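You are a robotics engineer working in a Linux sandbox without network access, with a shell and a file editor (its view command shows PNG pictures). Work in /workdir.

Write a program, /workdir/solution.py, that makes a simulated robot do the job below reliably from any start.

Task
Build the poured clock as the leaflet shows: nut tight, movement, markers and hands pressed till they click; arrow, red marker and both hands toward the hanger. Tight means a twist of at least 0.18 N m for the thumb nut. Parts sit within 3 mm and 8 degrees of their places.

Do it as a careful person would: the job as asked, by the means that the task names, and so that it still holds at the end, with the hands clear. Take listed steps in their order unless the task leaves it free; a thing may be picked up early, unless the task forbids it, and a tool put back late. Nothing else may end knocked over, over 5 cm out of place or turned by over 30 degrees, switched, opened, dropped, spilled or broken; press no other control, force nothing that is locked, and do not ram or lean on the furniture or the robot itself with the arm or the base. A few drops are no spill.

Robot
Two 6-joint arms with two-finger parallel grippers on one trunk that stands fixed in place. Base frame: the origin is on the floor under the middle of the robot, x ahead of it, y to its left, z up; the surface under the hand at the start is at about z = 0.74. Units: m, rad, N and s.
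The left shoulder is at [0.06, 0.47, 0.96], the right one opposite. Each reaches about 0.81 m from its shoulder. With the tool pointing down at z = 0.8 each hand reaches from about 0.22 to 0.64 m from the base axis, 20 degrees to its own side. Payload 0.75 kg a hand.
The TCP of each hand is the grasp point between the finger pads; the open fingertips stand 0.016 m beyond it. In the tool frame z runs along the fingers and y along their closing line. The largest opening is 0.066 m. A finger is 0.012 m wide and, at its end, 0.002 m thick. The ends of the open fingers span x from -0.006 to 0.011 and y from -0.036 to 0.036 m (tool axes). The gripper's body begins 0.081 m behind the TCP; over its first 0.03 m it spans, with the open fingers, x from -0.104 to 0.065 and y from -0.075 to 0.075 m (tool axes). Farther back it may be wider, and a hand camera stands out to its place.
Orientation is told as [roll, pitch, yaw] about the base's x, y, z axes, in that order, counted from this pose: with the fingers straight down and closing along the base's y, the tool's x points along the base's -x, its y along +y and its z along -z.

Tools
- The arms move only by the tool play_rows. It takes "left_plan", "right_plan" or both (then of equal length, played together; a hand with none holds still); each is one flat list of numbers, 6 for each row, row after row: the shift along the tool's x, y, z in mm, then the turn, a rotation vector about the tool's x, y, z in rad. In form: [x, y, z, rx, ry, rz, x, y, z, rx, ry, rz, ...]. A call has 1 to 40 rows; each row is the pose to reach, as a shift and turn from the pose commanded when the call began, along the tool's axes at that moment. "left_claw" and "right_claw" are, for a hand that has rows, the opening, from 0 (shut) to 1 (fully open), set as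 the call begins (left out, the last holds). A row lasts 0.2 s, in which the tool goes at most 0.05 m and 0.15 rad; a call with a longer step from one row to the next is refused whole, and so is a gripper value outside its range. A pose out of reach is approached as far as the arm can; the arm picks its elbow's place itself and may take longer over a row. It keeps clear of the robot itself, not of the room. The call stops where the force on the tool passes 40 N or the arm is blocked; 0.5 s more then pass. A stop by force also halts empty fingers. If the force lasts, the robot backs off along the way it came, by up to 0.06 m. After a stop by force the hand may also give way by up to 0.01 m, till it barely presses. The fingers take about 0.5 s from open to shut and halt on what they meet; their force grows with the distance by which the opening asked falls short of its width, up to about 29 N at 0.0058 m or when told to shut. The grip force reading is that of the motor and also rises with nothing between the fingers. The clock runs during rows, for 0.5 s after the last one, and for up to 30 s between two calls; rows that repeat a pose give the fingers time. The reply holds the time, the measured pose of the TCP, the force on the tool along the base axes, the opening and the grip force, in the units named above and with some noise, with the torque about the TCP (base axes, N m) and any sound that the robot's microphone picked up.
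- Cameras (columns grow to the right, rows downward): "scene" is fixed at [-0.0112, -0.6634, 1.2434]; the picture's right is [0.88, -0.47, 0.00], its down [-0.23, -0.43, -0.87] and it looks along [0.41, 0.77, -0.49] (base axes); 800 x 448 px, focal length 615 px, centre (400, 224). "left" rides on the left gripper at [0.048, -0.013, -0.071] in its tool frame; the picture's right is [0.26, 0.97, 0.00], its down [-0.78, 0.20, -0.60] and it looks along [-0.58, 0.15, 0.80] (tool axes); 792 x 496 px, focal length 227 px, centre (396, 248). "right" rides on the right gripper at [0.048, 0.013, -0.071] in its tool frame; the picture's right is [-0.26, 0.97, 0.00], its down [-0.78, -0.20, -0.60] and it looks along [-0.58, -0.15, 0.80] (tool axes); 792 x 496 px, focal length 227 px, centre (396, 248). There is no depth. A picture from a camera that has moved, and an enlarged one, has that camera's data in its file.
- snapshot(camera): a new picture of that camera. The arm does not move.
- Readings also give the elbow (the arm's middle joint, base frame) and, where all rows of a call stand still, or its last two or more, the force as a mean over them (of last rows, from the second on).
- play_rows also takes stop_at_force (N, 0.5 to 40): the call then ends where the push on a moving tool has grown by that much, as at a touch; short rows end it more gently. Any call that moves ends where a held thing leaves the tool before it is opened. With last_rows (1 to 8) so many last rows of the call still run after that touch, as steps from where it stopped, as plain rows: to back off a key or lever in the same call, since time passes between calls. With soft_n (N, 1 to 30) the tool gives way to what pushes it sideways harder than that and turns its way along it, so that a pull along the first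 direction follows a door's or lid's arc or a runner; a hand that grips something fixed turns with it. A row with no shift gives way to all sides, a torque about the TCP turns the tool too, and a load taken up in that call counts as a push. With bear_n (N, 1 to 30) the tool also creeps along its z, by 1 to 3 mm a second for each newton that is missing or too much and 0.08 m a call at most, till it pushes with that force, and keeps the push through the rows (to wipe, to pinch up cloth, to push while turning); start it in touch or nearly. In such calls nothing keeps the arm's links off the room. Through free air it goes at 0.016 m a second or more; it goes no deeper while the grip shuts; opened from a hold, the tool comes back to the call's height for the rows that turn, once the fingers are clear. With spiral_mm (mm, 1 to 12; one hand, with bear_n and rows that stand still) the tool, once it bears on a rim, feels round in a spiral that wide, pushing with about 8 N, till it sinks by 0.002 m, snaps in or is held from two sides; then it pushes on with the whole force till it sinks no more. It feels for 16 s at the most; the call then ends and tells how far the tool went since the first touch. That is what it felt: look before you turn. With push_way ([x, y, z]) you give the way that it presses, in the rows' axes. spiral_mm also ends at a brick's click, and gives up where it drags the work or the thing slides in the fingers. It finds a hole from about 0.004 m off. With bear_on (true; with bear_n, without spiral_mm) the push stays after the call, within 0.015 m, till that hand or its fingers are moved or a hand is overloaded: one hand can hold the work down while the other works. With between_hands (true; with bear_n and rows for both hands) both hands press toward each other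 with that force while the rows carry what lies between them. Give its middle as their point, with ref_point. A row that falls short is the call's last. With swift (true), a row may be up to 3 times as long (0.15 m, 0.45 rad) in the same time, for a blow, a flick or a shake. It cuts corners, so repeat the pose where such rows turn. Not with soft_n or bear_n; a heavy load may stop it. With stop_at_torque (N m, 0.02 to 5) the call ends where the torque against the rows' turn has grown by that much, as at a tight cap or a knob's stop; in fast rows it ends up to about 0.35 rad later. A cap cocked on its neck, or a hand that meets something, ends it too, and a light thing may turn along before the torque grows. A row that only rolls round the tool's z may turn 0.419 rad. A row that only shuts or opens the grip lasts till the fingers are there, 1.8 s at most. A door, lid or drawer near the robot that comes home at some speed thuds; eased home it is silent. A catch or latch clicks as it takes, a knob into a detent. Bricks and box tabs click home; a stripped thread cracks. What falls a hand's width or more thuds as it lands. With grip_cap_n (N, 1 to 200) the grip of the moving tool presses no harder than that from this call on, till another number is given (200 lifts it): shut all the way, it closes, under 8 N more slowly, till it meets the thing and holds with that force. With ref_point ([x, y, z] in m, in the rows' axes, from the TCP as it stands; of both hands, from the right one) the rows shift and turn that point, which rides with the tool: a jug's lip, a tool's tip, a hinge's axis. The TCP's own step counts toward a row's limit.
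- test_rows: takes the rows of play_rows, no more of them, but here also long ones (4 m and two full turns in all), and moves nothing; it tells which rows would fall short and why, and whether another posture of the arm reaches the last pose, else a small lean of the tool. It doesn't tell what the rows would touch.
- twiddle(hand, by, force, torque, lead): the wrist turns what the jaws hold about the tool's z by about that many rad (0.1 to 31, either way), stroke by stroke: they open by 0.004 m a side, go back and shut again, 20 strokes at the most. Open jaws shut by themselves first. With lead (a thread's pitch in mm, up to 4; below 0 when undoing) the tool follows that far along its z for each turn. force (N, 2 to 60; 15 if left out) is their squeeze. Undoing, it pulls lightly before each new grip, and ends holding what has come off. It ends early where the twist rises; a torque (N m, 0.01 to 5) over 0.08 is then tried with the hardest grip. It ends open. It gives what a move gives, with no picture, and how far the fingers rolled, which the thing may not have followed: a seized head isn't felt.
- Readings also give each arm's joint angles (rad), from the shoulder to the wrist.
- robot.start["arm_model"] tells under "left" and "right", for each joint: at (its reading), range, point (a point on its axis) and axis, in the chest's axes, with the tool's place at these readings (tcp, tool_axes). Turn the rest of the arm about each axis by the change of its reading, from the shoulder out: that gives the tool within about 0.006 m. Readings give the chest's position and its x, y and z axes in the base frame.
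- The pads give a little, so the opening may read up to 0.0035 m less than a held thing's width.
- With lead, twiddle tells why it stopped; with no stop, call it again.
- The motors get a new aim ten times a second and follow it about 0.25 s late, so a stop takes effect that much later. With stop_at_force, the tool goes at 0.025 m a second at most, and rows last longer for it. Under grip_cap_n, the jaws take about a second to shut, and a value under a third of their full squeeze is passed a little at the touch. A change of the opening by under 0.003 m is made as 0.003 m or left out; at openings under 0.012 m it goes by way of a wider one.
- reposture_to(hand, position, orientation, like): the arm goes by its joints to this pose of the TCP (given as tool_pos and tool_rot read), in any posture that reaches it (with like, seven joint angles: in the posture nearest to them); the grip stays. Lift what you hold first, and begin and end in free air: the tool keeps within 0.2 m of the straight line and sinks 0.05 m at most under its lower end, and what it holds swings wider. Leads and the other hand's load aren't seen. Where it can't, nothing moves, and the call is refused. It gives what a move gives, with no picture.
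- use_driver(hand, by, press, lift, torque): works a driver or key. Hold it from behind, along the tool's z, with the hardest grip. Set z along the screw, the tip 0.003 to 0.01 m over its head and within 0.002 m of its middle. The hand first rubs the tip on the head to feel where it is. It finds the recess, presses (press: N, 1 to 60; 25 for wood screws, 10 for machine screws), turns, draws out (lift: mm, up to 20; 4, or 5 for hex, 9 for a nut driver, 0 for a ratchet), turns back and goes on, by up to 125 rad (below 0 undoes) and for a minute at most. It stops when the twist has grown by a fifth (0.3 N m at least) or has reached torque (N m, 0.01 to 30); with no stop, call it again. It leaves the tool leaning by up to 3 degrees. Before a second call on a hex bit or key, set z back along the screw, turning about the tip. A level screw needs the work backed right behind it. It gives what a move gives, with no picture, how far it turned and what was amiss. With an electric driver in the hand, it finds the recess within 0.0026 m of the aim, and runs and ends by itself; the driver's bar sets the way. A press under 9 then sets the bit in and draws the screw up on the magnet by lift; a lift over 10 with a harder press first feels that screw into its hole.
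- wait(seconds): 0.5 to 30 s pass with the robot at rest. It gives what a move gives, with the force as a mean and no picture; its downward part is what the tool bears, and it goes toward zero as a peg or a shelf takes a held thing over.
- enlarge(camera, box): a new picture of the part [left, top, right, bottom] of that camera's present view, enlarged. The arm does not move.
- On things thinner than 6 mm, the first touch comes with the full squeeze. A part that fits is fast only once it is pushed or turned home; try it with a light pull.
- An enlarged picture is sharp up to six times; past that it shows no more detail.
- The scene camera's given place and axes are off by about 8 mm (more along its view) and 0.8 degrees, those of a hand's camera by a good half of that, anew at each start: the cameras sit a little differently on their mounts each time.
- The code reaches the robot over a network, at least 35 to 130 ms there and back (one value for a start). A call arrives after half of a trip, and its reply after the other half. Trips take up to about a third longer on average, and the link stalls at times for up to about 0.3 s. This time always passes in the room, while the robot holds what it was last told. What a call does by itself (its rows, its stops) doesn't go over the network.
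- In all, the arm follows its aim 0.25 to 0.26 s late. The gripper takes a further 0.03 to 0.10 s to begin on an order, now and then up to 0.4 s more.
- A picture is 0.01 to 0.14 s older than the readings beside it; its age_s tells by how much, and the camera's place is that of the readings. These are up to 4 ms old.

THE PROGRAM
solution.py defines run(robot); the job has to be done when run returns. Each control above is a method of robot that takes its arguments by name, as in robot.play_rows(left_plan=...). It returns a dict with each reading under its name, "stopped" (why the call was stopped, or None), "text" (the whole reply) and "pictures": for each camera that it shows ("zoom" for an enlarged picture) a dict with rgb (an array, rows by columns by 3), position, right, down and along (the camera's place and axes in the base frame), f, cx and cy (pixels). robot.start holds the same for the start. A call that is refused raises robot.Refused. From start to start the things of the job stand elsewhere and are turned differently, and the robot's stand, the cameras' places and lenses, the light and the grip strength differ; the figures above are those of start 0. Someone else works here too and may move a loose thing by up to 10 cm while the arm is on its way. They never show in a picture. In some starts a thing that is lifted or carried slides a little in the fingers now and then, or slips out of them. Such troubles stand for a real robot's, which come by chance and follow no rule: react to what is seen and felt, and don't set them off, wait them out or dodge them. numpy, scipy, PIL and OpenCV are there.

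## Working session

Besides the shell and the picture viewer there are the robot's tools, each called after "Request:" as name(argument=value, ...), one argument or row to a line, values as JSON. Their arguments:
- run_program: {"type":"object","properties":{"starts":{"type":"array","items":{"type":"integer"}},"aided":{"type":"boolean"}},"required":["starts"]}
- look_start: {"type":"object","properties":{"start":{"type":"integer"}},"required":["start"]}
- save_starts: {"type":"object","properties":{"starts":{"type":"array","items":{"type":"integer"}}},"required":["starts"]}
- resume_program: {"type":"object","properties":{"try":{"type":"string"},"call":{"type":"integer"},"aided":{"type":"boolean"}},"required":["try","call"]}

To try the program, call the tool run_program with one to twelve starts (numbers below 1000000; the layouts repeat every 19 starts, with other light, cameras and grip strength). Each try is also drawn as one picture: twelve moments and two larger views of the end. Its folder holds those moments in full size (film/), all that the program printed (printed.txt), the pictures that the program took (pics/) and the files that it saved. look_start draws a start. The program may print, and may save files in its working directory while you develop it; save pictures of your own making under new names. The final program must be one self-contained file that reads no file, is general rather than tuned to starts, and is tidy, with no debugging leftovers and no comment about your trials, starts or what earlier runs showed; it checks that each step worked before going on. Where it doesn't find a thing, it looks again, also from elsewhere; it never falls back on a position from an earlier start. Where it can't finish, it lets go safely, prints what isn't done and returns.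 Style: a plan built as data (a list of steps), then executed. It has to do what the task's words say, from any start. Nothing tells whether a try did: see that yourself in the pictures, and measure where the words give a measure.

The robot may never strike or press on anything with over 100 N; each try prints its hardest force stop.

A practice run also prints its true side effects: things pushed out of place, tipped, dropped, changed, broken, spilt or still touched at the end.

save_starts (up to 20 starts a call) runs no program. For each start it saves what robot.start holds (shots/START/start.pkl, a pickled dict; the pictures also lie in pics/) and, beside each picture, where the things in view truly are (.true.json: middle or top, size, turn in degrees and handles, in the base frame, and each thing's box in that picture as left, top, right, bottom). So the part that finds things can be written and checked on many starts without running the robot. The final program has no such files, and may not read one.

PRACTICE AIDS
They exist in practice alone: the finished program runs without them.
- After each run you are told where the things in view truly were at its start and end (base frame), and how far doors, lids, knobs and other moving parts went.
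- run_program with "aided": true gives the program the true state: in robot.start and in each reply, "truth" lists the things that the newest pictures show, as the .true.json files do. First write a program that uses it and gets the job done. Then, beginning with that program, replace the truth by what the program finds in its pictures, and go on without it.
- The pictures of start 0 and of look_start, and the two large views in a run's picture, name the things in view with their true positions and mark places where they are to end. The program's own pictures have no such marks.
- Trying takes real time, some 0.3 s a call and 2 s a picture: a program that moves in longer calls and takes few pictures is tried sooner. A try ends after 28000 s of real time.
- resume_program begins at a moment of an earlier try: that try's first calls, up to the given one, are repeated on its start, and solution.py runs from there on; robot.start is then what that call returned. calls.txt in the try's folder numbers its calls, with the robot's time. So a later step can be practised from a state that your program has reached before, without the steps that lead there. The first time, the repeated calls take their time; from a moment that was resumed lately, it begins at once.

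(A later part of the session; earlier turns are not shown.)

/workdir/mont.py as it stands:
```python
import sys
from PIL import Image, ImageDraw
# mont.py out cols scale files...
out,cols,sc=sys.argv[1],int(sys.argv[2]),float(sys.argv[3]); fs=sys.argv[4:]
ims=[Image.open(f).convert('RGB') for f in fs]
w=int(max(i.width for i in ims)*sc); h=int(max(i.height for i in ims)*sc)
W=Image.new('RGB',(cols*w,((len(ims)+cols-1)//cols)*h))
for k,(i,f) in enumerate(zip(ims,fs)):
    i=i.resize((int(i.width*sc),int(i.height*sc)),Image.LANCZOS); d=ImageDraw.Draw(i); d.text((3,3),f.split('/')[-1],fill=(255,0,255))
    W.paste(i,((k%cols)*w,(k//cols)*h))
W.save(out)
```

```bash
cd /workdir && cat src/c_view.py src/d1_dial.py
```

```text
# ---------------------------------------------------------------- pictures and outline fitting

TIP = 16 * MM
PAD_MIDDLE = 2.7 * MM
# Each finger as convex blocks. A row (a, b, c, d) means a * x + b * out + c * back <= d, with
# out counted outward from the pad's end and back counted from the fingertip, in mm.
FINGER_BLOCKS = [
    np.array([[1, 0, -0.204, 7.7], [-1, 0, -0.359, 2.2], [0, -1, 0.099, 0], [0, 1, -0.427, 1.6],
              [0, 0, -1, 0], [0, 0, 1, 66]]),
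    np.array([[1, 0, 0, 25.3], [-1, 0, 0, 26], [0, -1, 0, -7.8], [0, 1, -0.24, 12.5],
              [1, 0, -0.84, -25.9], [0, 0, -1, -52], [0, 0, 1, 85]]),
]


def sample(image, pixels):
    pixels = np.asarray(pixels, np.float32)
    if pixels.ndim == 2:
        return sample(image, pixels[None])[0]
    return cv2.remap(image, pixels[..., 0], pixels[..., 1], cv2.INTER_LINEAR, borderMode=cv2.BORDER_REPLICATE)


def behind_fingers(eye, points, opening, margin):
    """Which points (tool frame) the fingers hide from the eye."""
    hidden = np.zeros(len(points), bool)
    for side in (1, -1):
        start, ends = (np.stack([p[..., 0], side * p[..., 1] - opening / 2, TIP - p[..., 2]], -1) / MM
                       for p in (eye, points))
        for block in FINGER_BLOCKS:
            rate = (ends - start) @ block[:, :3].T
            room = block[:, 3] + margin / MM - block[:, :3] @ start
            meet = room / np.where(np.abs(rate) < 1e-9, 1e-9, rate)
            enter = np.where(rate < 0, meet, 0).max(1)
            leave = np.where(rate >= 0, meet, 1).min(1)
            hidden |= enter < np.minimum(leave, 1)
    return hidden


class View:
    """A picture from a hand's camera, with the arm's state when it was taken."""

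    def __init__(self, picture, arm):
        self.arm, self.opening, self.joints = arm, arm.opening, arm.joints
        self.rgb = np.ascontiguousarray(picture["rgb"])
        self.image = cv2.GaussianBlur(self.rgb.astype(np.float32), (0, 0), 0.7)
        self.focal = picture["f"]
        self.centre = np.array([picture["cx"], picture["cy"]]) - 0.5
        self.size = np.array(self.rgb.shape[1::-1])

    @property
    def tool(self):
        return self.arm.tool_at(self.joints)

    @property
    def pose(self):
        return self.tool @ self.arm.mount

    def softened(self, angle):
        """The picture blurred for sampling at steps of the given angle."""
        blur = 0.4 * angle * self.focal
        return cv2.GaussianBlur(self.image, (0, 0), np.sqrt(blur ** 2 - 0.49)) if blur > 0.9 else self.image

    def pixels(self, points):
        """Where points given in the camera's frame fall in the picture."""
        return points[..., :2] / np.maximum(points[..., 2:], 1e-4) * self.focal + self.centre

    def project(self, points):
        return self.pixels(apply(inverse(self.pose), points))

    def rays(self, pixels):
        flat = (np.asarray(pixels, float) - self.centre) / self.focal
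        return np.concatenate([flat, np.ones_like(flat[..., :1])], -1)

    def on_plane(self, pixels, height):
        pose = self.pose
        rays = self.rays(pixels) @ pose[:3, :3].T
        return pose[:3, 3] + rays * (height - pose[2, 3]) / np.minimum(rays[..., 2:], -1e-3)

    def shows(self, points, margin=0.7 * MM, border=4):
        """Which points (camera's frame) are in the picture and clear of the fingers."""
        pixels = self.pixels(points)
        inside = (points[:, 2] > 0.01) & ((pixels > border) & (pixels < self.size - 1 - border)).all(1)
        mount = self.arm.mount
        return inside & ~behind_fingers(mount[:3, 3], apply(mount, points), self.opening, margin)

    def scan(self, pixels, normals, reach):
        """Colours along the normals, and the offsets (pixels) they belong to."""
        offsets = np.arange(-np.ceil(reach) - 2, np.ceil(reach) + 2.1, 0.5)
        return offsets, sample(self.image, pixels[:, None] + offsets[None, :, None] * normals[:, None])

    def edges(self, pixels, normals, reach, tones):
        """Offset and strength of the likeliest edge along each normal.

        A tone is a colour direction in which the inside exceeds the outside; zero means any change."""
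        offsets, plain = self.scan(pixels, normals, reach)
        colours = np.log(plain + 25)
        change = colours[:, :-4] - colours[:, 4:]
        mean = change.mean(2, keepdims=True)
        free = np.sqrt(mean[..., 0] ** 2 + 2 * ((change - mean) ** 2).sum(2))
        strength = np.where(tones.any(1)[:, None], (change * tones[:, None]).sum(2), free)
        strength *= np.sqrt(np.exp(colours[:, 2:-2]).mean(2) / 150)
        offsets = offsets[2:-2]
        peak = (strength[:, 1:-1] >= strength[:, :-2]) & (strength[:, 1:-1] >= strength[:, 2:])
        merit = np.where(peak, np.sqrt(np.maximum(strength[:, 1:-1], 0)), 0)
        best = (merit * np.exp(-0.5 * (offsets[1:-1] / reach) ** 2)).argmax(1) + 1
        rows = np.arange(len(best))
        found = np.where(peak[rows, best - 1], strength[rows, best], 0)
        change = plain[:, :-4] - plain[:, 4:]
        steepness = (change * change[rows, best][:, None]).sum(2)
        for _ in range(2):
            best = np.clip(best + np.argmax([steepness[rows, best + k] for k in (-1, 0, 1)], 0) - 1, 1, len(offsets) - 2)
        before, at, after = (steepness[rows, best + k] for k in (-1, 0, 1))
        return offsets[best] + np.clip(0.25 * (before - after) / np.minimum(before - 2 * at + after, -1e-6), -0.25, 0.25), found


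ANY = np.zeros(3)
LIGHT = np.ones(3) / 3
DARK = -LIGHT
WARM = np.array([0.7, 0.3, -1.0])
RED = np.array([1.0, -0.5, -0.5])
COOL = np.array([-1.0, 0.3, 0.7])


class Piece:
    """A convex piece of a thing. A solid one hides the pieces listed before it."""

    def __init__(self, corners, tone=ANY, solid=True, marks=40, keep=None):
        self.corners = np.array(corners, float) * MM
        self.tone, self.solid, self.marks, self.keep = tone, solid, marks, keep

    def outline(self, view, pose):
        """Marks on the outline (thing's frame), their outward normals and the outline itself (picture)."""
        pixels = view.pixels(apply(pose, self.corners))
        order = cv2.convexHull(pixels.astype(np.float32), clockwise=False, returnPoints=False).ravel()
        loop, corners = pixels[order], self.corners[order]
        sides = np.roll(loop, -1, 0) - loop
        spans = np.maximum(length(sides), 1e-9)
        run = np.r_[0, np.cumsum(spans)]
        along = (np.arange(self.marks) + 0.5) / max(self.marks, 1) * run[-1]
        k = np.clip(np.searchsorted(run, along) - 1, 0, len(loop) - 1)
        share = ((along - run[k]) / spans[k])[:, None]
        points = corners[k] + share * (np.roll(corners, -1, 0) - corners)[k]
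        return points, np.c_[sides[k, 1], -sides[k, 0]] / spans[k, None], loop


def shaded(shape):
    """A shape whose white pieces need not be lighter than what is round them, as in the hand's shadow."""
    return [Piece(piece.corners / MM, ANY, piece.solid, piece.marks, piece.keep) if piece.tone is LIGHT else piece for piece in shape]


def outside_by(loop, pixels):
    """About how far the pixels lie outside a convex outline (negative inside)."""
    sides = np.roll(loop, -1, 0) - loop
    real = length(sides) > 1e-3
    normals = np.c_[sides[real, 1], -sides[real, 0]] / length(sides[real])[:, None]
    return ((pixels[:, None] - loop[real]) * normals).sum(2).max(1)


def marks_of(view, shape, pose, covers=()):
    """The visible marks of a shape whose pose in the camera's frame is given."""
    marks = []
    covers = [(loop, 2.0) for loop in covers]
    for piece in reversed(shape):
        points, normals, loop = piece.outline(view, pose)
        if len(points):
            seen = apply(pose, points)
            keep = view.shows(seen)
            if piece.keep:
                keep &= piece.keep(points / MM, inverse(pose)[:3, 3] / MM)
            for cover, margin in covers:
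                keep &= outside_by(cover, view.pixels(seen)) > margin
            marks.append((points[keep], normals[keep], np.tile(piece.tone, (keep.sum(), 1))))
        if piece.solid:
            covers.append((loop, 1.0))
    return [np.vstack(column) for column in zip(*marks)]


def loops_of(view, shape, pose):
    """The outlines of a thing's solid pieces, for use as covers."""
    return [piece.outline(view, pose)[2] for piece in shape if piece.solid]


def pixel_rates(view, pose, points):
    """How the points' pixels change with a nudge of the pose (camera's frame)."""
    seen = apply(pose, points)
    x, y, z = seen.T
    rates = view.focal / z[:, None, None] * np.stack([np.c_[z / z, 0 * z, -x / z], np.c_[0 * z, z / z, -y / z]], 1)
    return np.concatenate([rates, np.cross((seen - pose[:3, 3])[:, None], rates)], 2)


def belief(spread, axes=np.eye(3)):
    """Information matrix for standard deviations (mm, then degrees) along the given axes."""
    turned = in_axes(axes)
    return turned @ np.diag(1 / (np.array(spread) * np.repeat([MM, DEG], 3)) ** 2) @ turned.T


class Sighting:
    """A thing as found in a view: its pose in the camera's frame, how sure and how well it fits."""

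    def __init__(self, view, local, information, quality, count):
        self.view, self.local, self.information = view, local, information
        self.quality, self.count = quality, count

    @property
    def pose(self):
        return self.view.pose @ self.local

    def standing(self, height):
        """Its pose if it stands level at a known height: the picture tells its direction best."""
        eye, pose = self.view.pose[:3, 3], self.pose
        return level(eye + (pose[:3, 3] - eye) * (height - eye[2]) / (pose[2, 3] - eye[2]), heading(pose))

    @property
    def in_hand(self):
        return self.view.arm.mount @ self.local


def fit_outline(view, shape, start, expected, prior, slack, covers=()):
    """Moves a shape (camera's frame) till its outline lies on the picture's edges."""
    pose, data = start, np.zeros((6, 6))
    reach = max(slack * view.focal / max(start[2, 3], 0.03), 2.0)
    least = max(1.5, 0.25 * MM * view.focal / max(start[2, 3], 0.03))
    for last_round in range(-8, 1):
        points, normals, tones = marks_of(view, shape, pose, covers)
        if len(points) < 8:
            return Sighting(view, pose, data, 0.0, 0)
        pixels = view.pixels(apply(pose, points))
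        offsets, strength = view.edges(pixels, normals, reach, tones)
        found = pixels + offsets[:, None] * normals
        trust = np.clip((strength - 0.02) / 0.1, 0, 1)
        for _ in range(3):
            miss = ((found - view.pixels(apply(pose, points))) * normals).sum(1)
            rates = (pixel_rates(view, pose, points) * normals[:, :, None]).sum(1)
            weight = trust / (1 + (miss / (0.4 * reach)) ** 2) ** 2 / (0.5 * reach) ** 2
            data = rates.T @ (rates * weight[:, None])
            pose = nudged(pose, np.linalg.solve(data + prior, rates.T @ (weight * miss) + prior @ gap(pose, expected)))
        if reach <= least and last_round > -5:
            break
        reach = max(reach * 0.6, least)
    good = (np.abs(miss) < 0.6 * least) & (strength > 0.04)
    return Sighting(view, pose, data, good.mean(), int(good.sum()))


def fit_points(view, points, pixels, start, prior, blur):
    """The pose that puts the points on the pixels, its information matrix and which points agree."""
    pose = start
    for spread in blur * np.array([20, 10, 5, 2.5, 1.5, 1, 1]):
        miss = pixels - view.pixels(apply(pose, points))
        rates = pixel_rates(view, pose, points).reshape(-1, 6)
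        weight = np.repeat(1 / (1 + (length(miss) / (2 * spread)) ** 2) ** 2 / blur ** 2, 2)
        data = rates.T @ (rates * weight[:, None])
        pose = nudged(pose, np.linalg.solve(data + prior, rates.T @ (weight * miss.ravel()) + prior @ gap(pose, start)))
    return pose, data, length(miss) < 3 * blur


def fit_placed(view, shape, guess, spread, slack, covers=()):
    """Fits a thing whose place in the room is roughly known; spread is along the room's axes."""
    camera = view.pose
    local = inverse(camera) @ guess
    return fit_outline(view, shape, local, local, belief(spread, camera[:3, :3].T), slack, covers)


def finger_marks(opening, eye):
    """Points on the fingers' outlines (tool frame), their edges' directions, and points inside."""
    marks = []
    for side in (1, -1):
        near, far, outer = (np.array([x * MM, side * (opening / 2 + out * MM), TIP])
                            for x, out in ((7.7, 0), (-2.2, 0), (7.7, 1.6)))
        lines = [(outer, 0.03 * np.array([0.204, side * 0.427, -1]), 14), (near, outer - near, 2)]
        if side * (eye[1] - near[1]) > 0.099 * (TIP - eye[2]):
            lines.append((near, 0.03 * np.array([0.204, side * 0.099, -1]), 14))
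        else:
            lines += [(near, far - near, 8), (far, 0.03 * np.array([-0.359, side * 0.099, -1]), 14)]
        for start, span, count in lines:
            for share in (np.arange(count) + 0.7) / (count + 0.4):
                marks.append((start + share * span, span, (0.002, side * (opening / 2 + 0.005), 0)))
    return [np.array(column) for column in zip(*marks)]


def find_mount(view, nominal):
    """The camera's true pose on the gripper, from the outlines of the open fingers."""
    points, spans, inner = finger_marks(view.opening, nominal[:3, 3])

    def in_picture(pose):
        pixels = view.pixels(apply(pose, points))
        along = view.pixels(apply(pose, points + 0.01 * spans)) - pixels
        normals = np.c_[along[:, 1], -along[:, 0]] / length(along)[:, None]
        return pixels, normals * np.sign(((pixels - view.pixels(apply(pose, inner))) * normals).sum(1))[:, None]

    def contrast(pose):
        pixels, normals = in_picture(pose)
        return (sample(shade, pixels + 4 * normals) - sample(shade, pixels - 4 * normals)).sum()

    shade = cv2.GaussianBlur(np.clip(view.image.max(2), 70, 130), (0, 0), 1.5)
    expected = inverse(nominal)
    pose = max((inverse(shifted(nominal, shift)) for shift in np.mgrid[-14:15:2, -14:15:2, -16:17:4].reshape(3, -1).T * MM),
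               key=contrast)
    prior = belief([4, 4, 4, 0.3, 0.3, 0.3])
    for reach in (6, 4, 3, 2, 2):
        pixels, normals = in_picture(pose)
        offsets, strength = view.edges(pixels, normals, reach, np.tile(DARK, (len(pixels), 1)))
        found = pixels + offsets[:, None] * normals
        for _ in range(4):
            miss = ((found - view.pixels(apply(pose, points))) * normals).sum(1)
            rates = (pixel_rates(view, pose, points) * normals[:, :, None]).sum(1)
            weight = (strength > 0.15) / (1 + (miss / (0.25 * reach)) ** 2) ** 2 / (0.2 * reach) ** 2
            pose = nudged(pose, np.linalg.solve(rates.T @ (rates * weight[:, None]) + prior,
                                                rates.T @ (weight * miss) + prior @ gap(pose, expected)))
    return inverse(pose), ((np.abs(miss) < 0.6) & (strength > 0.15)).mean()


# ---------------------------------------------------------------- searching a plane

class Plan:
    """A view redrawn as seen from straight above, on a square patch of a level plane."""

    def __init__(self, view, centre, half, step):
        ticks = np.arange(-half, half + step / 2, step)
        self.step = step
        self.points = centre + np.stack([*np.meshgrid(ticks, ticks), np.zeros((len(ticks),) * 2)], -1)
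        seen = apply(inverse(view.pose), self.points)
        self.valid = view.shows(seen.reshape(-1, 3), margin=1.5 * MM).reshape(seen.shape[:2])
        self.colours = np.log(sample(view.softened(step / length(seen[len(ticks) // 2, len(ticks) // 2])), view.pixels(seen)) + 12)

    def excess(self, tone):
        """By how much each point shows a tone more than most do."""
        values = self.colours @ tone
        return values - np.median(values[self.valid] if self.valid.any() else values)

    def mean(self, values, inner, outer):
        """Mean of the values over a ring round each point, and the share of that ring that is seen."""
        size = int(outer / self.step) + 1
        radii = np.hypot(*np.mgrid[-size:size + 1, -size:size + 1]) * self.step
        kernel = ((radii >= inner) & (radii <= outer)).astype(np.float32)
        total, share = (cv2.filter2D(layer.astype(np.float32), -1, kernel / kernel.sum(), borderType=cv2.BORDER_CONSTANT)
                        for layer in (values * self.valid, self.valid))
        return total / np.maximum(share, 1e-3), share

    def discs(self, values, radius, least, seen_share=0.5, around=1.35):
        """Centres of discs in which the values exceed those around, the clearest first."""
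        inside, share = self.mean(values, 0, 0.9 * radius)
        outside, rim_share = self.mean(values, 1.05 * radius, around * radius)
        score = np.where((share > seen_share) & (rim_share > 0.6 * seen_share), (inside - outside) * np.minimum(1, 0.7 + share / 2), 0)
        width = 2 * int(radius / self.step) + 1
        peaks = (score > least) & (score >= cv2.dilate(score, np.ones((width, width), np.uint8)))
        return self.points[peaks][np.argsort(-score[peaks])]


def colours_at(view, pose, points):
    """Logarithmic colours at points (mm) of a thing whose pose in the camera's frame is given, and which are seen."""
    seen = apply(pose, np.asarray(points) * MM)
    return np.log(sample(view.image, view.pixels(seen)) + 12), view.shows(seen)


def best_heading(view, pose, spots, tone, count=180):
    """Turns a thing about its axis to where its spots show the tone most; also tells how clearly."""
    angles = np.arange(count) * 2 * np.pi / count
    colours, shown = colours_at(view, pose, np.vstack([spots @ turn_z(a).T for a in angles]))
    values, shown = (colours @ tone).reshape(count, -1), shown.reshape(count, -1)
    if not shown.any():
        return pose, 0.0
    scores = np.where(shown, values - np.median(values[shown]), 0).mean(1)
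    scores = (scores + np.roll(scores, 1) + np.roll(scores, -1)) / 3
    return pose @ frame(turn_z(angles[scores.argmax()])), scores.max()


def ring(radius, height, count=36, at=(0.0, 0.0)):
    angles = np.arange(count) * 2 * np.pi / count
    return np.c_[at[0] + radius * np.cos(angles), at[1] + radius * np.sin(angles), np.full(count, float(height))]


def drum(radius, low, high, count=36, at=(0.0, 0.0)):
    return np.vstack([ring(radius, low, count, at), ring(radius, high, count, at)])


def block(xs, ys, zs):
    return np.array([[x, y, z] for x in xs for y in ys for z in zs], float)


def facing(points, eye):
    return points[:, :2] @ eye[:2] > (points[:, :2] ** 2).sum(1)


# ---------------------------------------------------------------- the dial
# Every thing's frame has z up and x toward the hanger, the arrow, the twelve or the hand's tip.

DIAL_RADIUS = 100 * MM
PIN_CIRCLE = 78 * MM
PIN_HEIGHT = 6.5 * MM
PINS = [PIN_CIRCLE * way(-hour * 30 * DEG) for hour in range(12)]
DIAL_ROUND = [Piece(drum(100, -6, 0, 120), COOL, False, 160), Piece(ring(11, 0), LIGHT, False, 30)]
DIAL = [Piece(drum(100, -6, 0, 120), ANY, False, 160), DIAL_ROUND[1]] + [piece for pin in np.array(PINS) / MM for piece in (
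    Piece(ring(5, 0, 24, pin), ANY, False, 20),
    Piece(np.vstack([drum(2, 0, 5, 12, pin), ring(1.1, 6.5, 12, pin)]), ANY, True, 8))]


def dial_places(view, centre, half):
    plan = Plan(view, centre, half, 3 * MM)
    return plan.discs(np.clip(plan.excess(COOL), 0.15, 0.55), DIAL_RADIUS, 0.09, 0.3)


def fit_dial(view, place):
    """The bare dial by its outline, its pins and its red disc, or None."""
    seen = fit_placed(view, DIAL_ROUND[:1], level(place), [20, 20, 15, 3, 3, 1], 22 * MM)
    seen = fit_placed(view, DIAL_ROUND, seen.pose, [5, 5, 5, 4, 4, 1], 4 * MM)
    local, redness = best_heading(view, seen.local, ring(3.6, 0, 12, PINS[0] / MM), RED, 360)
    seen = fit_placed(view, DIAL, view.pose @ local, [3, 3, 3, 2, 2, 2], 1.5 * MM)
    return seen if redness > 0.5 and seen.quality > 0.45 and seen.count > 200 else None


class Pattern:
    """The dial's poured pattern, gathered from a few pictures; it gives the dial's exact pose in others."""

    STEP = 0.5 * MM
    SIZE = 440
    PATCH = 10

    def __init__(self, sighting):
        self.grid = self.points(np.stack(np.meshgrid(*[np.arange(self.SIZE)] * 2), -1))
        self.sift = cv2.SIFT_create(1500)
        self.keys, self.looks = np.zeros((0, 2)), np.zeros((0, 128), np.float32)
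        self.detail = np.zeros((self.SIZE, self.SIZE), np.float32)
        self.add(sighting)

    def add(self, sighting):
        """Takes over what a picture shows much more clearly than the earlier ones did, as where they had glare."""
        def contrast(detail):
            return cv2.GaussianBlur(detail ** 2, (0, 0), 10)

        shade = self.flatten(sighting.view, sighting.local)
        shown = sighting.view.shows(apply(sighting.local, self.grid).reshape(-1, 3), margin=3 * MM).reshape(shade.shape)
        shown = cv2.erode(shown.astype(np.uint8), np.ones((15, 15), np.uint8)) > 0
        detail = self.details(shade) * shown
        clearer = shown & (contrast(detail) > 3 * contrast(self.detail))
        self.detail = np.where(clearer, detail, self.detail)
        keys, looks = self.features(shade, clearer)
        self.keys, self.looks = np.vstack([self.keys, keys]), np.vstack([self.looks, looks])
        spots = np.mgrid[20:self.SIZE - 20:11, 20:self.SIZE - 20:11].reshape(2, -1).T
        points = self.points(spots)
        keep = (length(points) < DIAL_RADIUS - 6 * MM) & (length(points[:, None] - PINS).min(1) > 9 * MM)
        self.spots = np.array([s for s in spots[keep] if self.patch(self.detail, s, self.PATCH).std() > 3])

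    def points(self, spots):
        flat = (np.asarray(spots, float) - (self.SIZE - 1) / 2) * self.STEP
        return np.concatenate([flat, np.zeros_like(flat[..., :1])], -1)

    def flatten(self, view, pose):
        image = view.softened(self.STEP / max(pose[2, 3], 0.1)) @ np.float32([0.6, 0.4, 0])
        return sample(image, view.pixels(apply(pose, self.grid)))

    def features(self, shade, where=True):
        where = where & (length(self.grid) < DIAL_RADIUS - 3 * MM)
        keys, looks = self.sift.detectAndCompute(shade.astype(np.uint8), where.astype(np.uint8))
        return np.reshape([key.pt for key in keys], (-1, 2)), looks if keys else self.looks[:0]

    @staticmethod
    def details(shade):
        return cv2.GaussianBlur(shade, (0, 0), 1.0) - cv2.GaussianBlur(shade, (0, 0), 5)

    @staticmethod
    def patch(image, spot, half):
        return image[spot[1] - half:spot[1] + half + 1, spot[0] - half:spot[0] + half + 1]

    def rough_pose(self, view, pose, prior):
        keys, looks = self.features(self.flatten(view, pose))
        pairs = cv2.BFMatcher().knnMatch(self.looks, looks, k=2) if len(keys) > 5 else []
        pairs = [best for best, second in pairs if best.distance < 0.8 * second.distance]
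        if len(pairs) < 6:
            return pose
        own, other = self.keys[[m.queryIdx for m in pairs]], keys[[m.trainIdx for m in pairs]]
        motion, agree = cv2.estimateAffinePartial2D(own, other, ransacReprojThreshold=5.0)
        if motion is None or agree.sum() < 6 or abs(np.log(length(motion[:, 0]))) > 0.3:
            return pose
        middle = self.points(motion @ [(self.SIZE - 1) / 2, (self.SIZE - 1) / 2, 1])
        moved, agree = pose @ level(middle, bearing(motion[:, 0])), agree.ravel() > 0
        pixels = view.pixels(apply(pose, self.points(other[agree])))
        return fit_points(view, self.points(own[agree]), pixels, moved, prior, 2.0)[0]

    def matches(self, view, pose, reach):
        detail, own, other = self.details(self.flatten(view, pose)), [], []
        for spot in self.spots[view.shows(apply(pose, self.points(self.spots)), margin=2.5 * MM, border=8)]:
            fit = cv2.matchTemplate(self.patch(detail, spot, self.PATCH + reach), self.patch(self.detail, spot, self.PATCH), cv2.TM_CCOEFF_NORMED)
            _, best, _, (x, y) = cv2.minMaxLoc(fit)
            if best > 0.8 and 0 < min(x, y) and max(x, y) < 2 * reach:
                near = fit[y - 1:y + 2, x - 1:x + 2]
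                mixed = (near[0, 0] + near[2, 2] - near[0, 2] - near[2, 0]) / 4
                bend = np.array([[near[1] @ [1, -2, 1], mixed], [mixed, near[:, 1] @ [1, -2, 1]]])
                if np.linalg.eigvalsh(bend).max() < -0.025:
                    own.append(spot)
                    other.append(spot + [x - reach, y - reach] - np.linalg.solve(bend, [near[1, 2] - near[1, 0], near[2, 1] - near[0, 1]]) / 2)
        return np.reshape(own, (-1, 2)), np.reshape(other, (-1, 2))

    def find(self, view, guess, spread=(20, 20, 8, 3, 3, 20)):
        """The dial near a guessed pose in the room, or None."""
        camera = view.pose
        prior = belief(spread, camera[:3, :3].T)
        pose = self.rough_pose(view, inverse(camera) @ guess, prior)
        for reach in (8, 3):
            own, other = self.matches(view, pose, reach)
            if len(own) < 8:
                return None
            pixels = view.pixels(apply(pose, self.points(other)))
            blur = max(0.3, 0.08 * MM * view.focal / np.median(apply(pose, self.points(own))[:, 2]))
            pose, information, good = fit_points(view, self.points(own), pixels, pose, prior, blur)
        return Sighting(view, pose, information, good.mean(), int(good.sum())) if good.sum() >= 8 and good.mean() > 0.5 else None
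```

```bash
cd /workdir && ls runs | tail -12; for s in 15 6; do echo "=== $s"; awk '/STEP 3/,/STEP 4/' runs/034_start$s/log.txt | cut -c1-200 | head -70; done
```

```text
031_start31
031_start32
032_start24
033_start24
034_start1
034_start10
034_start11
034_start14
034_start15
034_start3
034_start6
034_start9
=== 15
[36 54s] ==== STEP 3 press the movement into the case
[42 62s]    fit_movement [313.8 379.5 741.5] h4.2 t0.1 q0.87 n174 | true clock movement [0.301, 0.379] h4 t0 z[0.744, 0.797]
[42 62s]    chose movement 0
[45 64s]    fit_movement None None
[45 64s]    fit_movement None None
[45 64s] >>>> press the movement into the case: the movement is no longer where it was
[47 66s]    recovered
[59 79s]    fit_movement None None
[61 82s]    fit_movement None None
[63 85s]    fit_movement None None
[65 87s]    fit_movement [328.4 447.5 740.4] h7.0 t0.2 q0.87 n174 | true clock movement [0.316, 0.446] h7 t0 z[0.744, 0.797]
[65 87s]    chose movement -1
[68 90s]    fit_movement None None
[68 90s]    fit_movement None None
[68 90s] >>>> press the movement into the case: the movement is no longer where it was
[70 93s]    recovered
[82 107s]    fit_movement None None
[84 110s]    fit_movement None None
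[86 113s]    fit_movement None None
[88 115s]    fit_movement [328.5 447.1 740.5] h7.0 t0.2 q0.86 n172 | true clock movement [0.316, 0.446] h7 t0 z[0.744, 0.797]
[88 115s]    chose movement 0
[92 117s]    located [328.3 447.7 742.6] h7.1 t0.0 moved [-0.2  0.6  2.2] | true clock movement [0.316, 0.446] h7 t0 z[0.744, 0.797]
[96 122s]    take [ 0.6  0.2 -0.5] mm [-0.   0.5 -0.4] deg F[1.3, 0.9, 0.1] w55.0
[97 124s]    INJECTED DROP movement 0.8 [332.4 143.7 777.3] h22.7 t0.2
[99 126s] >>>> press the movement into the case: injected drop
[101 129s]    recovered
[107 136s]    fit_movement None None
[109 139s]    fit_movement None None
[111 143s]    fit_movement None None
[113 145s]    fit_movement None None
[115 148s]    fit_movement None None
[117 152s]    fit_movement None None
[121 156s]    fit_movement None None
[123 159s]    fit_movement None None
[125 163s]    fit_movement None None
[131 168s]    fit_movement None None
[133 172s]    fit_movement None None
[135 176s]    fit_movement None None
[137 177s]    fit_movement None None
[139 181s]    fit_movement None None
[141 185s]    fit_movement None None
[145 190s]    fit_movement None None
[147 193s]    fit_movement None None
[149 196s]    fit_movement None None
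[153 203s]    fit_movement None None
[155 206s]    fit_movement None None
[157 210s]    fit_movement None None
[159 212s]    fit_movement None None
[161 215s]    fit_movement None None
[163 219s]    fit_movement None None
[167 223s]    fit_movement None None
[169 226s]    fit_movement None None
[171 230s]    fit_movement None None
[173 234s]    fit_movement None None
[175 237s]    fit_movement None None
[177 240s]    fit_movement None None
[177 240s] >>>> press the movement into the case: the movement is not to be found
[177 240s]    recovered
[183 246s]    fit_movement None None
[185 249s]    fit_movement None None
[187 253s]    fit_movement None None
[189 255s]    fit_movement None None
[191 258s]    fit_movement None None
[193 262s]    fit_movement None None
[197 267s]    fit_movement None None
[199 270s]    fit_movement None None
[201 274s]    fit_movement None None
[207 279s]    fit_movement None None
[209 282s]    fit_movement None None
[211 286s]    fit_movement None None
=== 6
[36 54s] ==== STEP 3 press the movement into the case
[40 58s]    fit_movement None None
[42 62s]    fit_movement [330.2 282.1 738.4] h2.6 t1.0 q0.70 n137 | true clock movement [0.323, 0.292] h4 t0 z[0.744, 0.797]
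[42 62s]    chose movement 0
[45 64s]    fit_movement [328.6 282.9 742.3] h2.4 t0.3 q0.95 n173 | true clock movement [0.323, 0.292] h4 t0 z[0.744, 0.797]
[47 65s]    located [328.5 283.3 742. ] h2.6 t0.0 moved [-1.7  1.2  3.6] | true clock movement [0.323, 0.292] h4 t0 z[0.744, 0.797]
[50 68s]    take [-0.2  0.2 -0.4] mm [0.  0.1 0.2] deg F[0.7, -1.3, 0.1] w54.9
[51 70s]    INJECTED DROP movement 0.41 [329.3 168.6 780.8] h10.9 t0.1
[53 72s] >>>> press the movement into the case: injected drop
[55 74s]    recovered
[61 81s]    fit_movement [331.3 158.4 744.4] h10.2 t13.7 q0.88 n147 | true clock movement [0.33, 0.16] h12 t13 z[0.74, 0.807]
[61 81s]    chose movement -1
[65 84s]    located [330.7 158.  744.5] h10.4 t13.9 moved [-0.6 -0.4  0.1] | true clock movement [0.33, 0.16] h12 t13 z[0.74, 0.807]
[70 89s]    take [-0.2  0.1  0.1] mm [0.3 0.5 0. ] deg F[3.0, -4.6, 0.1] w54.9
[72 92s]     refit [-0.4 -0.1 -0.3] mm [ 0.1  0.2 -0.1] deg q0.85 n157
[76 95s]       lined    [ 1.6 -2.8 14.7] tilt 0.3 h0.1 F[-2.0, 2.8, -1.1] w54.9
[77 96s]       lower 4  [ 0.9 -1.1  6. ] tilt 0.7 h0.1 F[-1.1, 2.0, 7.3] w54.9
[78 97s]       push 8   [-0.   0.3  2.6] tilt 1.0 h0.2 F[-2.7, 6.2, 9.3] w55.1
[78 97s]     PECK movement True
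[79 99s]       push 20  [-0.1  0.1  2.2] tilt 1.1 h0.3 F[-1.2, 3.5, 1.6] w54.9
[80 101s]       push 28  [ 0.2 -0.6  3.3] tilt 1.1 h0.3 F[-4.6, 8.8, 0.2] w54.9
[82 103s]     PRESS ON left pitch 1 [336.  -20.9 766.5]
[85 106s]       lower    [1.1 0.1 1. ] F[-5.7, 10.4, 6.5] w29.9
[86 107s]       push 22  [1.1 0.  0.9] F[3.5, -7.7, 0.7] w29.9
[87 109s]       push 30  [1.  0.3 0.9] F[4.1, -7.3, -1.5] w29.9
[88 111s]       push 38  [0.  0.5 1. ] F[-1.8, 1.2, -1.7] w29.9
[89 112s] >>>> press the movement into the case: the movement does not click home
[91 114s]    recovered
[97 118s]    fit_movement None None
[105 129s]    fit_movement None None
[107 132s]    fit_movement None None
[109 136s]    fit_movement None None
[115 142s]    fit_movement None None
[119 148s]    fit_movement [335.5 -20.5 746.5] h25.5 t0.7 q0.73 n147 | true clock movement [0.339, -0.013] h27 t0 z[0.749, 0.803]
[119 148s]    chose movement 0
[123 152s]    located [336.  -20.3 745.6] h25.5 t0.0 moved [ 0.4  0.1 -0.9] | true clock movement [0.339, -0.013] h27 t0 z[0.749, 0.803]
[128 157s]    take [0.  0.9 1.9] mm [0.6 0.  0.3] deg F[0.2, -0.6, 0.8] w54.9
[130 158s]     refit [-0.1  1.1 -0.1] mm [-0.   0.5 -0.3] deg q0.93 n156
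[131 159s]       lined    [ 0.5 -0.6 10.2] tilt 0.5 h0.4 F[-0.9, 2.0, 1.9] w54.9
[132 160s]       lower 4  [0.2 0.  6.4] tilt 0.6 h0.4 F[-3.8, 7.4, 6.3] w54.9
[133 161s]       push 8   [-0.6  1.7  0.6] tilt 1.3 h0.4 F[-0.1, 1.1, 8.7] w54.9
[133 161s]     PECK movement True
[134 163s]    !! play_rows snap None
[134 163s]       push 20  [-1.1  2.4 -0.5] tilt 1.5 h0.5 F[3.2, -4.5, -2.1] w54.9
[136 165s] ==== STEP 4 lay the dial on the case
```

```bash
cd /workdir && ls runs/034_start15/pics | head -60 | tr '\n' ' '; sed -n 38,50p runs/034_start15/calls.txt | cut -c1-150; awk '/STEP 3/,/STEP 4/' runs/034_start11/log.txt | cut -c1-200 | head -70
```

```text
000_left.json 000_left.png 000_right.json 000_right.png 000_scene.json 000_scene.png 006_left.json 006_left.png 008_zoom.json 008_zoom.png 010_left.json 010_left.png 013_left.json 013_left.png 016_left.json 016_left.png 019_zoom.json 019_zoom.png 021_left.json 021_left.png 023_zoom.json 023_zoom.png 026_zoom.json 026_zoom.png 028_left.json 028_left.png 031_left.json 031_left.png 033_left.json 033_left.png 043_zoom.json 043_zoom.png 046_left.json 046_left.png 048_zoom.json 048_zoom.png 050_zoom.json 050_zoom.png 053_zoom.json 053_zoom.png 054_left.json 054_left.png 058_zoom.json 058_zoom.png 061_left.json 061_left.png 063_zoom.json 063_zoom.png 065_zoom.json 065_zoom.png 068_left.json 068_left.png 070_zoom.json 070_zoom.png 072_zoom.json 072_zoom.png 075_zoom.json 075_zoom.png 077_zoom.json 077_zoom.png 38 57.4 s snapshot
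39 59.5 s play_rows
40 59.6 s enlarge
41 61.7 s play_rows
42 61.8 s enlarge
43 63.9 s play_rows
44 64.0 s enlarge
45 64.1 s snapshot
46 65.0 s play_rows
47 66.0 s play_rows
48 68.6 s play_rows
49 68.7 s enlarge
50 71.4 s play_rows
[38 62s] ==== STEP 3 press the movement into the case
[42 67s]    fit_movement [308.6 416.8 741.9] h9.3 t0.1 q0.89 n177 | true clock movement [0.304, 0.417] h9 t0 z[0.744, 0.797]
[42 67s]    chose movement 0
[46 70s]    located [308.2 417.4 743.5] h9.4 t0.0 moved [-0.4  0.6  1.6] | true clock movement [0.304, 0.417] h9 t0 z[0.744, 0.797]
[50 75s]    take [ 1.  -0.  -0.5] mm [-0.1 -0.4 -0.1] deg F[1.2, -1.2, 0.4] w54.7
[51 76s]    INJECTED DROP movement 0.59 [320.5 225.3 777.4] h16.9 t0.1
[53 79s] >>>> press the movement into the case: injected drop
[55 82s]    recovered
[63 92s]    fit_movement None None
[69 100s]    fit_movement [321.1 224.7 738. ] h17.0 t0.3 q0.78 n155 | true clock movement [0.317, 0.224] h17 t0 z[0.74, 0.793]
[69 100s]    chose movement -1
[73 104s]    located [321.2 224.7 739.4] h17.0 t0.0 moved [ 0.  -0.   1.4] | true clock movement [0.317, 0.224] h17 t0 z[0.74, 0.793]
[76 107s]    take [ 0.1 -0.7  0.1] mm [ 0.   0.3 -0. ] deg F[-0.4, -1.0, 0.1] w54.7
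[78 109s]     refit [ 0.  -0.1  0.5] mm [0.3 0.7 0.2] deg q0.91 n169
[84 114s]       lined    [ 0.2 -0.8  8.8] tilt 0.2 h-0.1 F[2.4, -4.6, -0.8] w54.7
[85 116s]       lower 4  [-0.6  1.2  6.1] tilt 0.6 h-0.1 F[-2.0, 3.2, 6.5] w54.7
[86 116s]       push 8   [-0.1  0.6  4.4] tilt 0.3 h-0.1 F[1.4, -0.9, 8.6] w54.7
[86 116s]     PECK movement True
[87 118s]       push 20  [-1.4  2.7  3.1] tilt 1.0 h-0.1 F[-0.3, 1.4, -0.8] w54.7
[88 120s]       push 28  [-1.7  3.9  2.9] tilt 1.2 h0.1 F[-1.5, 1.6, -1.3] w54.7
[90 122s]     PRESS ON left pitch 1 [334.9  40.5 768.2]
[93 125s]       lower    [ 0.5 -1.5  2.5] F[-4.1, 5.1, 9.5] w29.9
[94 127s]       push 22  [ 0.8 -1.9  2.6] F[2.9, -4.5, 1.1] w29.9
[95 129s]       push 30  [ 1.4 -2.   2.2] F[0.5, 0.2, 0.1] w29.9
[96 130s]       push 38  [ 1.7 -2.4  2.1] F[0.0, 1.3, 1.8] w29.9
[97 131s] >>>> press the movement into the case: the movement does not click home
[99 134s]    recovered
[107 140s]    fit_movement None None
[109 144s]    fit_movement [334.9  43.5 748.1] h25.4 t8.1 q0.85 n170 | true clock movement [0.332, 0.038] h25 t8 z[0.748, 0.809]
[109 144s]    chose movement 0
[113 147s]    located [333.5  43.2 751. ] h25.5 t8.1 moved [-1.4 -0.2  2.9] | true clock movement [0.332, 0.038] h25 t8 z[0.748, 0.809]
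[119 153s]    take [-1.2  0.5 -1.1] mm [0.1 0.6 0.3] deg F[0.5, -0.8, -0.2] w54.7
[121 154s]     refit [-0.3  1.1  0. ] mm [-0.4  0.6 -0.1] deg q0.80 n136
[125 158s]       lined    [ 0.5 -0.7 10.2] tilt 0.3 h-0.1 F[-2.5, 4.4, -1.1] w54.7
[126 159s]       lower 4  [-1.   1.4  0.9] tilt 1.1 h-0.1 F[-4.5, 6.4, 3.1] w54.7
[126 159s]     PECK movement True
[127 160s]    !! play_rows snap None
[127 160s]       push 20  [-0.8  1.2 -0.9] tilt 1.1 h-0.1 F[0.1, -0.3, -3.3] w54.7
[129 162s] ==== STEP 4 lay the dial on the case
```

```bash
cd /workdir && cd runs/034_start15/pics && python3 ../../../mont.py ../../../pics/m.png 3 0.6 050_zoom.png 053_zoom.png 054_left.png 061_left.png 063_zoom.png 065_zoom.png; ls | grep png | sed -n 24,60p | tr '\n' ' '
```

```text
063_zoom.png 065_zoom.png 068_left.png 070_zoom.png 072_zoom.png 075_zoom.png 077_zoom.png 080_zoom.png 081_left.png 086_zoom.png 088_left.png 091_zoom.png 093_zoom.png 095_left.png 098_zoom.png 100_zoom.png 103_zoom.png 105_zoom.png 107_zoom.png 109_zoom.png 122_zoom.png 125_left.png 127_zoom.png 129_zoom.png 132_zoom.png 134_zoom.png 136_zoom.png 139_zoom.png 141_left.png 143_zoom.png 145_zoom.png 148_zoom.png 150_zoom.png 152_left.png 154_zoom.png 156_zoom.png 159_zoom.png 
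```

View /workdir/pics/m.png

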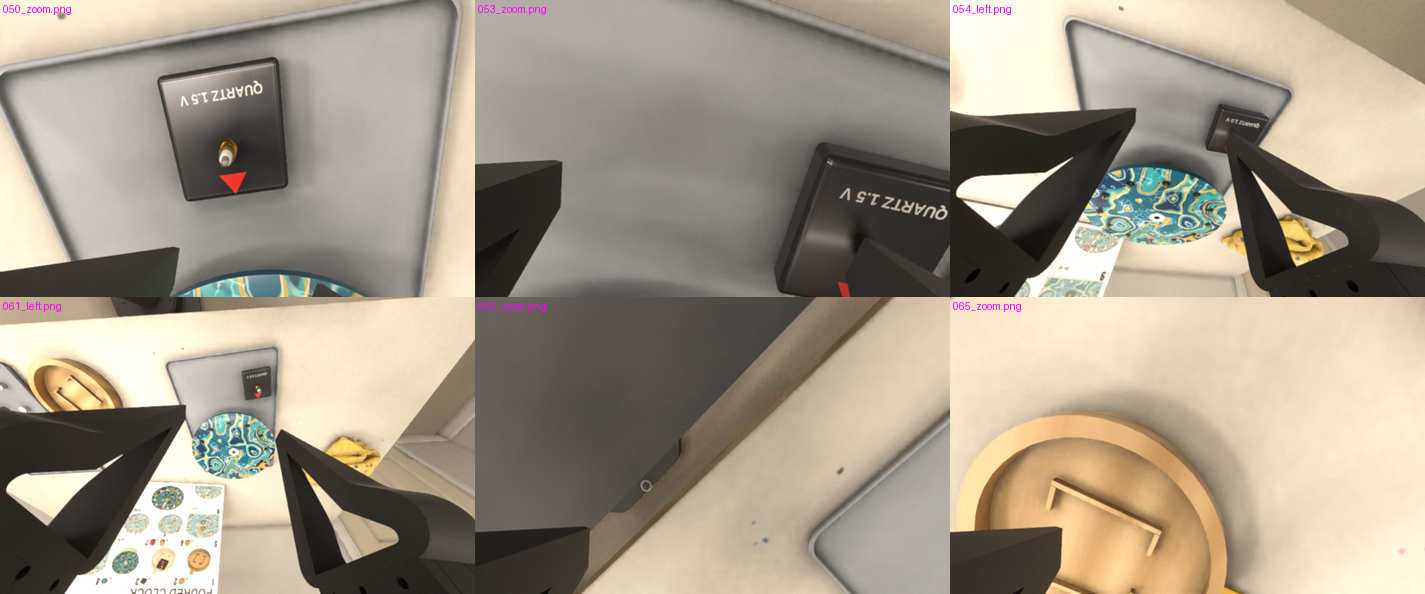

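```bash
cd /workdir && cd runs/034_start15/pics && python3 ../../../mont.py ../../../pics/m.png 3 0.6 077_zoom.png 080_zoom.png 081_left.png 125_left.png 127_zoom.png 129_zoom.png
```

```text
(no output)
```

View /workdir/pics/m.png

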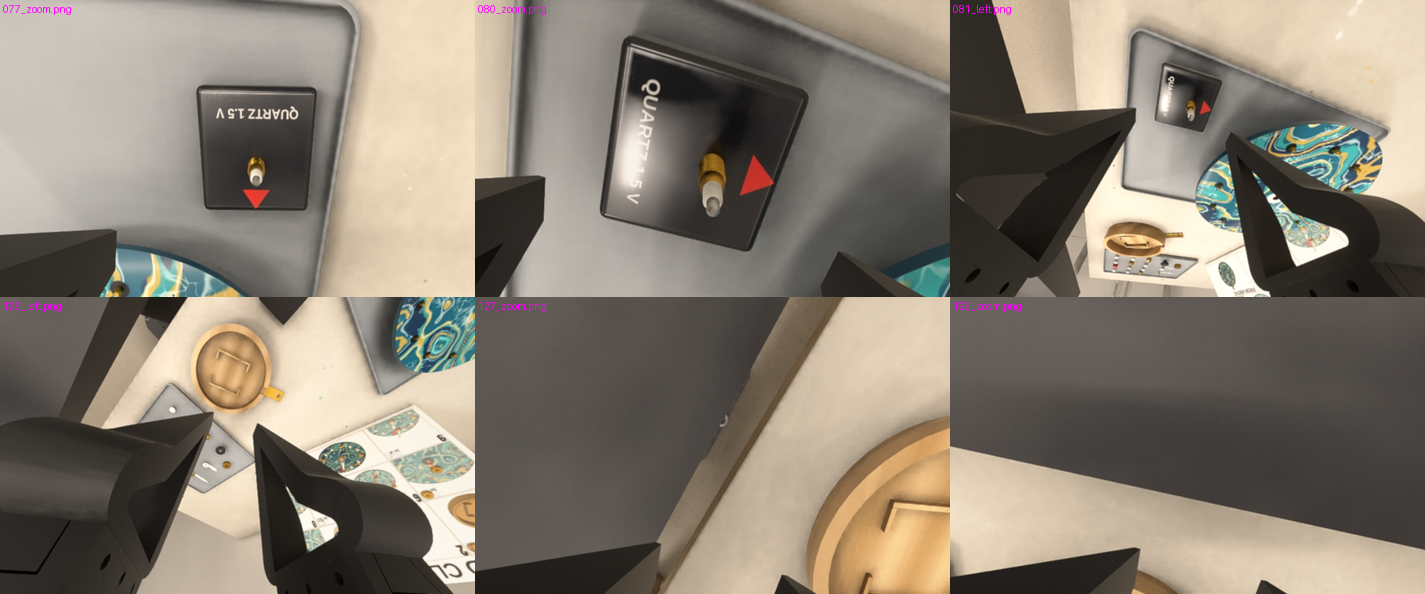

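```bash
cd /workdir && for d in runs/02[5-9]_* runs/03*; do [ -f $d/log.txt ] || continue; n=$(grep -c "==== STEP" $d/log.txt); echo "$d steps $n: $(awk '/==== STEP/{s=$5} /!!/ && !/snap None|click None/{print s":"$0}' $d/log.txt | grep -v 'out of reach' | sed -E 's/\[[0-9]+ [0-9]+s\] +!! play_rows//' | cut -c1-70 | tr '\n' ';')"; done
```

```text
runs/031_start19 steps 23: 4: None stopped in row 11 (left hand): the held thing left the tool; t;8: None stopped in row 22 (left hand): the torque grew by the amount a;8: None stopped in row 3 (left hand): the torque grew by the amount as;13: pop None;
runs/031_start21 steps 10: 8: None stopped in row 21 (left hand): the torque grew by the amount a;8: None stopped in row 3 (left hand): the torque grew by the amount as;
runs/031_start23 steps 5: 4: None stopped in row 6 (left hand): the held thing left the tool; th;4: None stopped in row 3 (left hand): the held thing left the tool; th;
runs/031_start24 steps 23: 7: None stopped in row 8 (right hand): the held thing left the tool; t;8: None stopped in row 21 (left hand): the torque grew by the amount a;8: None stopped in row 3 (left hand): the torque grew by the amount as;9: snap, pop None;
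runs/031_start26 steps 5: 4: None stopped in row 5 (left hand): the held thing left the tool; th;
runs/031_start27 steps 21: 2: None stopped in row 5 (left hand): the held thing left the tool; th;8: None stopped in row 21 (left hand): the torque grew by the amount a;8: None stopped in row 3 (left hand): the torque grew by the amount as;12: pop None;17: snap, pop None;
runs/031_start31 steps 23: 8: None stopped in row 21 (left hand): the torque grew by the amount a;8: None stopped in row 3 (left hand): the torque grew by the amount as;9: snap, pop None;19: pop None;
runs/031_start32 steps 23: 8: None stopped in row 23 (left hand): the torque grew by the amount a;8: None stopped in row 4 (left hand): the torque grew by the amount as;13: pop None;
runs/032_start24 steps 0: : snap, pop None;
runs/033_start24 steps 14: 
runs/034_start1 steps 8: 4: pop stopped in row 2 (left hand): the held thing left the tool; the;
runs/034_start10 steps 8: 
runs/034_start11 steps 8: 4: None stopped in row 11 (left hand): the held thing left the tool; t;
runs/034_start14 steps 8: 
runs/034_start15 steps 4: 
runs/034_start3 steps 8: 
runs/034_start6 steps 8: 4: None stopped in row 1 (left hand): the held thing left the tool; th;
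runs/034_start9 steps 8: 2: None stopped in row 7 (left hand): the held thing left the tool; th;3: None stopped in row 5 (left hand): the held thing left the tool; th;7: None stopped in row 6 (right hand): the held thing left the tool; t;
```

```bash
cd /workdir && for s in 9 3 14; do echo "=== $s"; awk '/STEP 7/,0' runs/034_start$s/log.txt | grep -v "survey\|dial \[" | cut -c1-220 | head -14; ls runs/034_start$s/film | tr '\n' ' '; done
```

```text
=== 9
[229 297s] ==== STEP 7 slip on the thumb nut
[234 306s]    hold right pitch 32 first 30 last 90 cost 3.5
[238 311s]    located [ 677.7 -159.6  740.5] h30.0 t0.0 moved [ 1.8 -0.3 -2.8] | true thumb nut [0.671, -0.161] h-112 t0 z[0.74, 0.749]
[242 314s]    take [-0.6 -0.2 -0.4] mm [ 0.3  0.9 -0.1] deg F[-5.5, -1.8, -0.3] w22.9
[243 316s]    !! play_rows None stopped in row 6 (right hand): the held thing left the tool; the commanded pose is now the measured one
[243 316s] >>>> slip on the thumb nut: stopped in row 6 (right hand): the held thing left the tool; the commanded pose is now the measured one
[246 319s]    recovered
[251 327s]    spot thumb nut None q0.15 | true thumb nut [0.613, -0.132] h82 t90 z[0.735, 0.769]
[274 377s] >>>> slip on the thumb nut: no thumb nut is to be found
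[274 377s]    recovered
[279 387s]    spot thumb nut None q0.14 | true thumb nut [0.613, -0.132] h82 t90 z[0.735, 0.769]
[302 439s] >>>> slip on the thumb nut: no thumb nut is to be found
[302 439s]    recovered
[307 448s]    spot thumb nut None q0.16 | true thumb nut [0.613, -0.132] h82 t90 z[0.735, 0.769]
00_0s.png 01_29s.png 02_53s.png 03_91s.png 04_114s.png 05_149s.png 06_186s.png 07_233s.png 08_294s.png 09_414s.png 10_515s.png 11_623s.png === 3
[211 285s] ==== STEP 7 slip on the thumb nut
[216 295s]    hold right pitch 28 first 40 last 50 cost 1.7
[218 297s]    located [ 621.5 -143.9  739.1] h40.0 t0.0 moved [ 0.4  0.6 -1.5] | true thumb nut [0.615, -0.159] h26 t0 z[0.74, 0.749]
[221 300s]    take [-0.6  0.5  0.7] mm [-0.1  0.2  0. ] deg F[1.4, 0.5, -0.7] w23.0
[222 302s]    INJECTED DROP thumb nut 0.73 [410.5  12.6 806.9] h47.2 t0.2
[224 304s] >>>> slip on the thumb nut: injected drop
[226 306s]    recovered
[231 314s]    spot thumb nut None q0.14 | true thumb nut [0.41, -0.022] h-92 t90 z[0.735, 0.769]
[254 371s] >>>> slip on the thumb nut: no thumb nut is to be found
[254 371s]    recovered
[259 379s]    spot thumb nut None q0.16 | true thumb nut [0.41, -0.022] h-92 t90 z[0.735, 0.769]
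[282 435s] >>>> slip on the thumb nut: no thumb nut is to be found
[282 435s]    recovered
[287 444s]    spot thumb nut None q0.16 | true thumb nut [0.41, -0.022] h-92 t90 z[0.735, 0.769]
00_0s.png 01_29s.png 02_69s.png 03_95s.png 04_122s.png 05_152s.png 06_199s.png 07_252s.png 08_314s.png 09_394s.png 10_526s.png 11_631s.png === 14
[283 407s] ==== STEP 7 slip on the thumb nut
[286 413s]    hold right pitch 28 first 40 last 60 cost 1.7
[289 416s]    located [584.3 -81.2 745.2] h40.0 t0.0 moved [ 0.4 -0.6  0.6] | true thumb nut [0.582, -0.077] h49 t0 z[0.744, 0.753]
[292 419s]    take [1.2 0.1 0.3] mm [ 0.1 -0.2 -0. ] deg F[4.9, 3.6, 0.8] w23.0
[293 421s]    INJECTED DROP thumb nut 0.84 [388.1  58.3 807.2] h55.2 t0.5
[295 423s] >>>> slip on the thumb nut: injected drop
[297 425s]    recovered
[302 433s]    spot thumb nut None q0.23 | true thumb nut [0.395, 0.067] h79 t0 z[0.772, 0.781]
[330 501s] >>>> slip on the thumb nut: no thumb nut is to be found
[330 501s]    recovered
[335 510s]    spot thumb nut None q0.21 | true thumb nut [0.395, 0.067] h79 t0 z[0.772, 0.781]
[362 578s] >>>> slip on the thumb nut: no thumb nut is to be found
[362 578s]    recovered
[367 591s]    spot thumb nut None q0.19 | true thumb nut [0.395, 0.067] h79 t0 z[0.772, 0.781]
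00_0s.png 01_26s.png 02_62s.png 03_89s.png 04_118s.png 05_166s.png 06_208s.png 07_294s.png 08_369s.png 09_460s.png 10_644s.png 11_702s.png 
```

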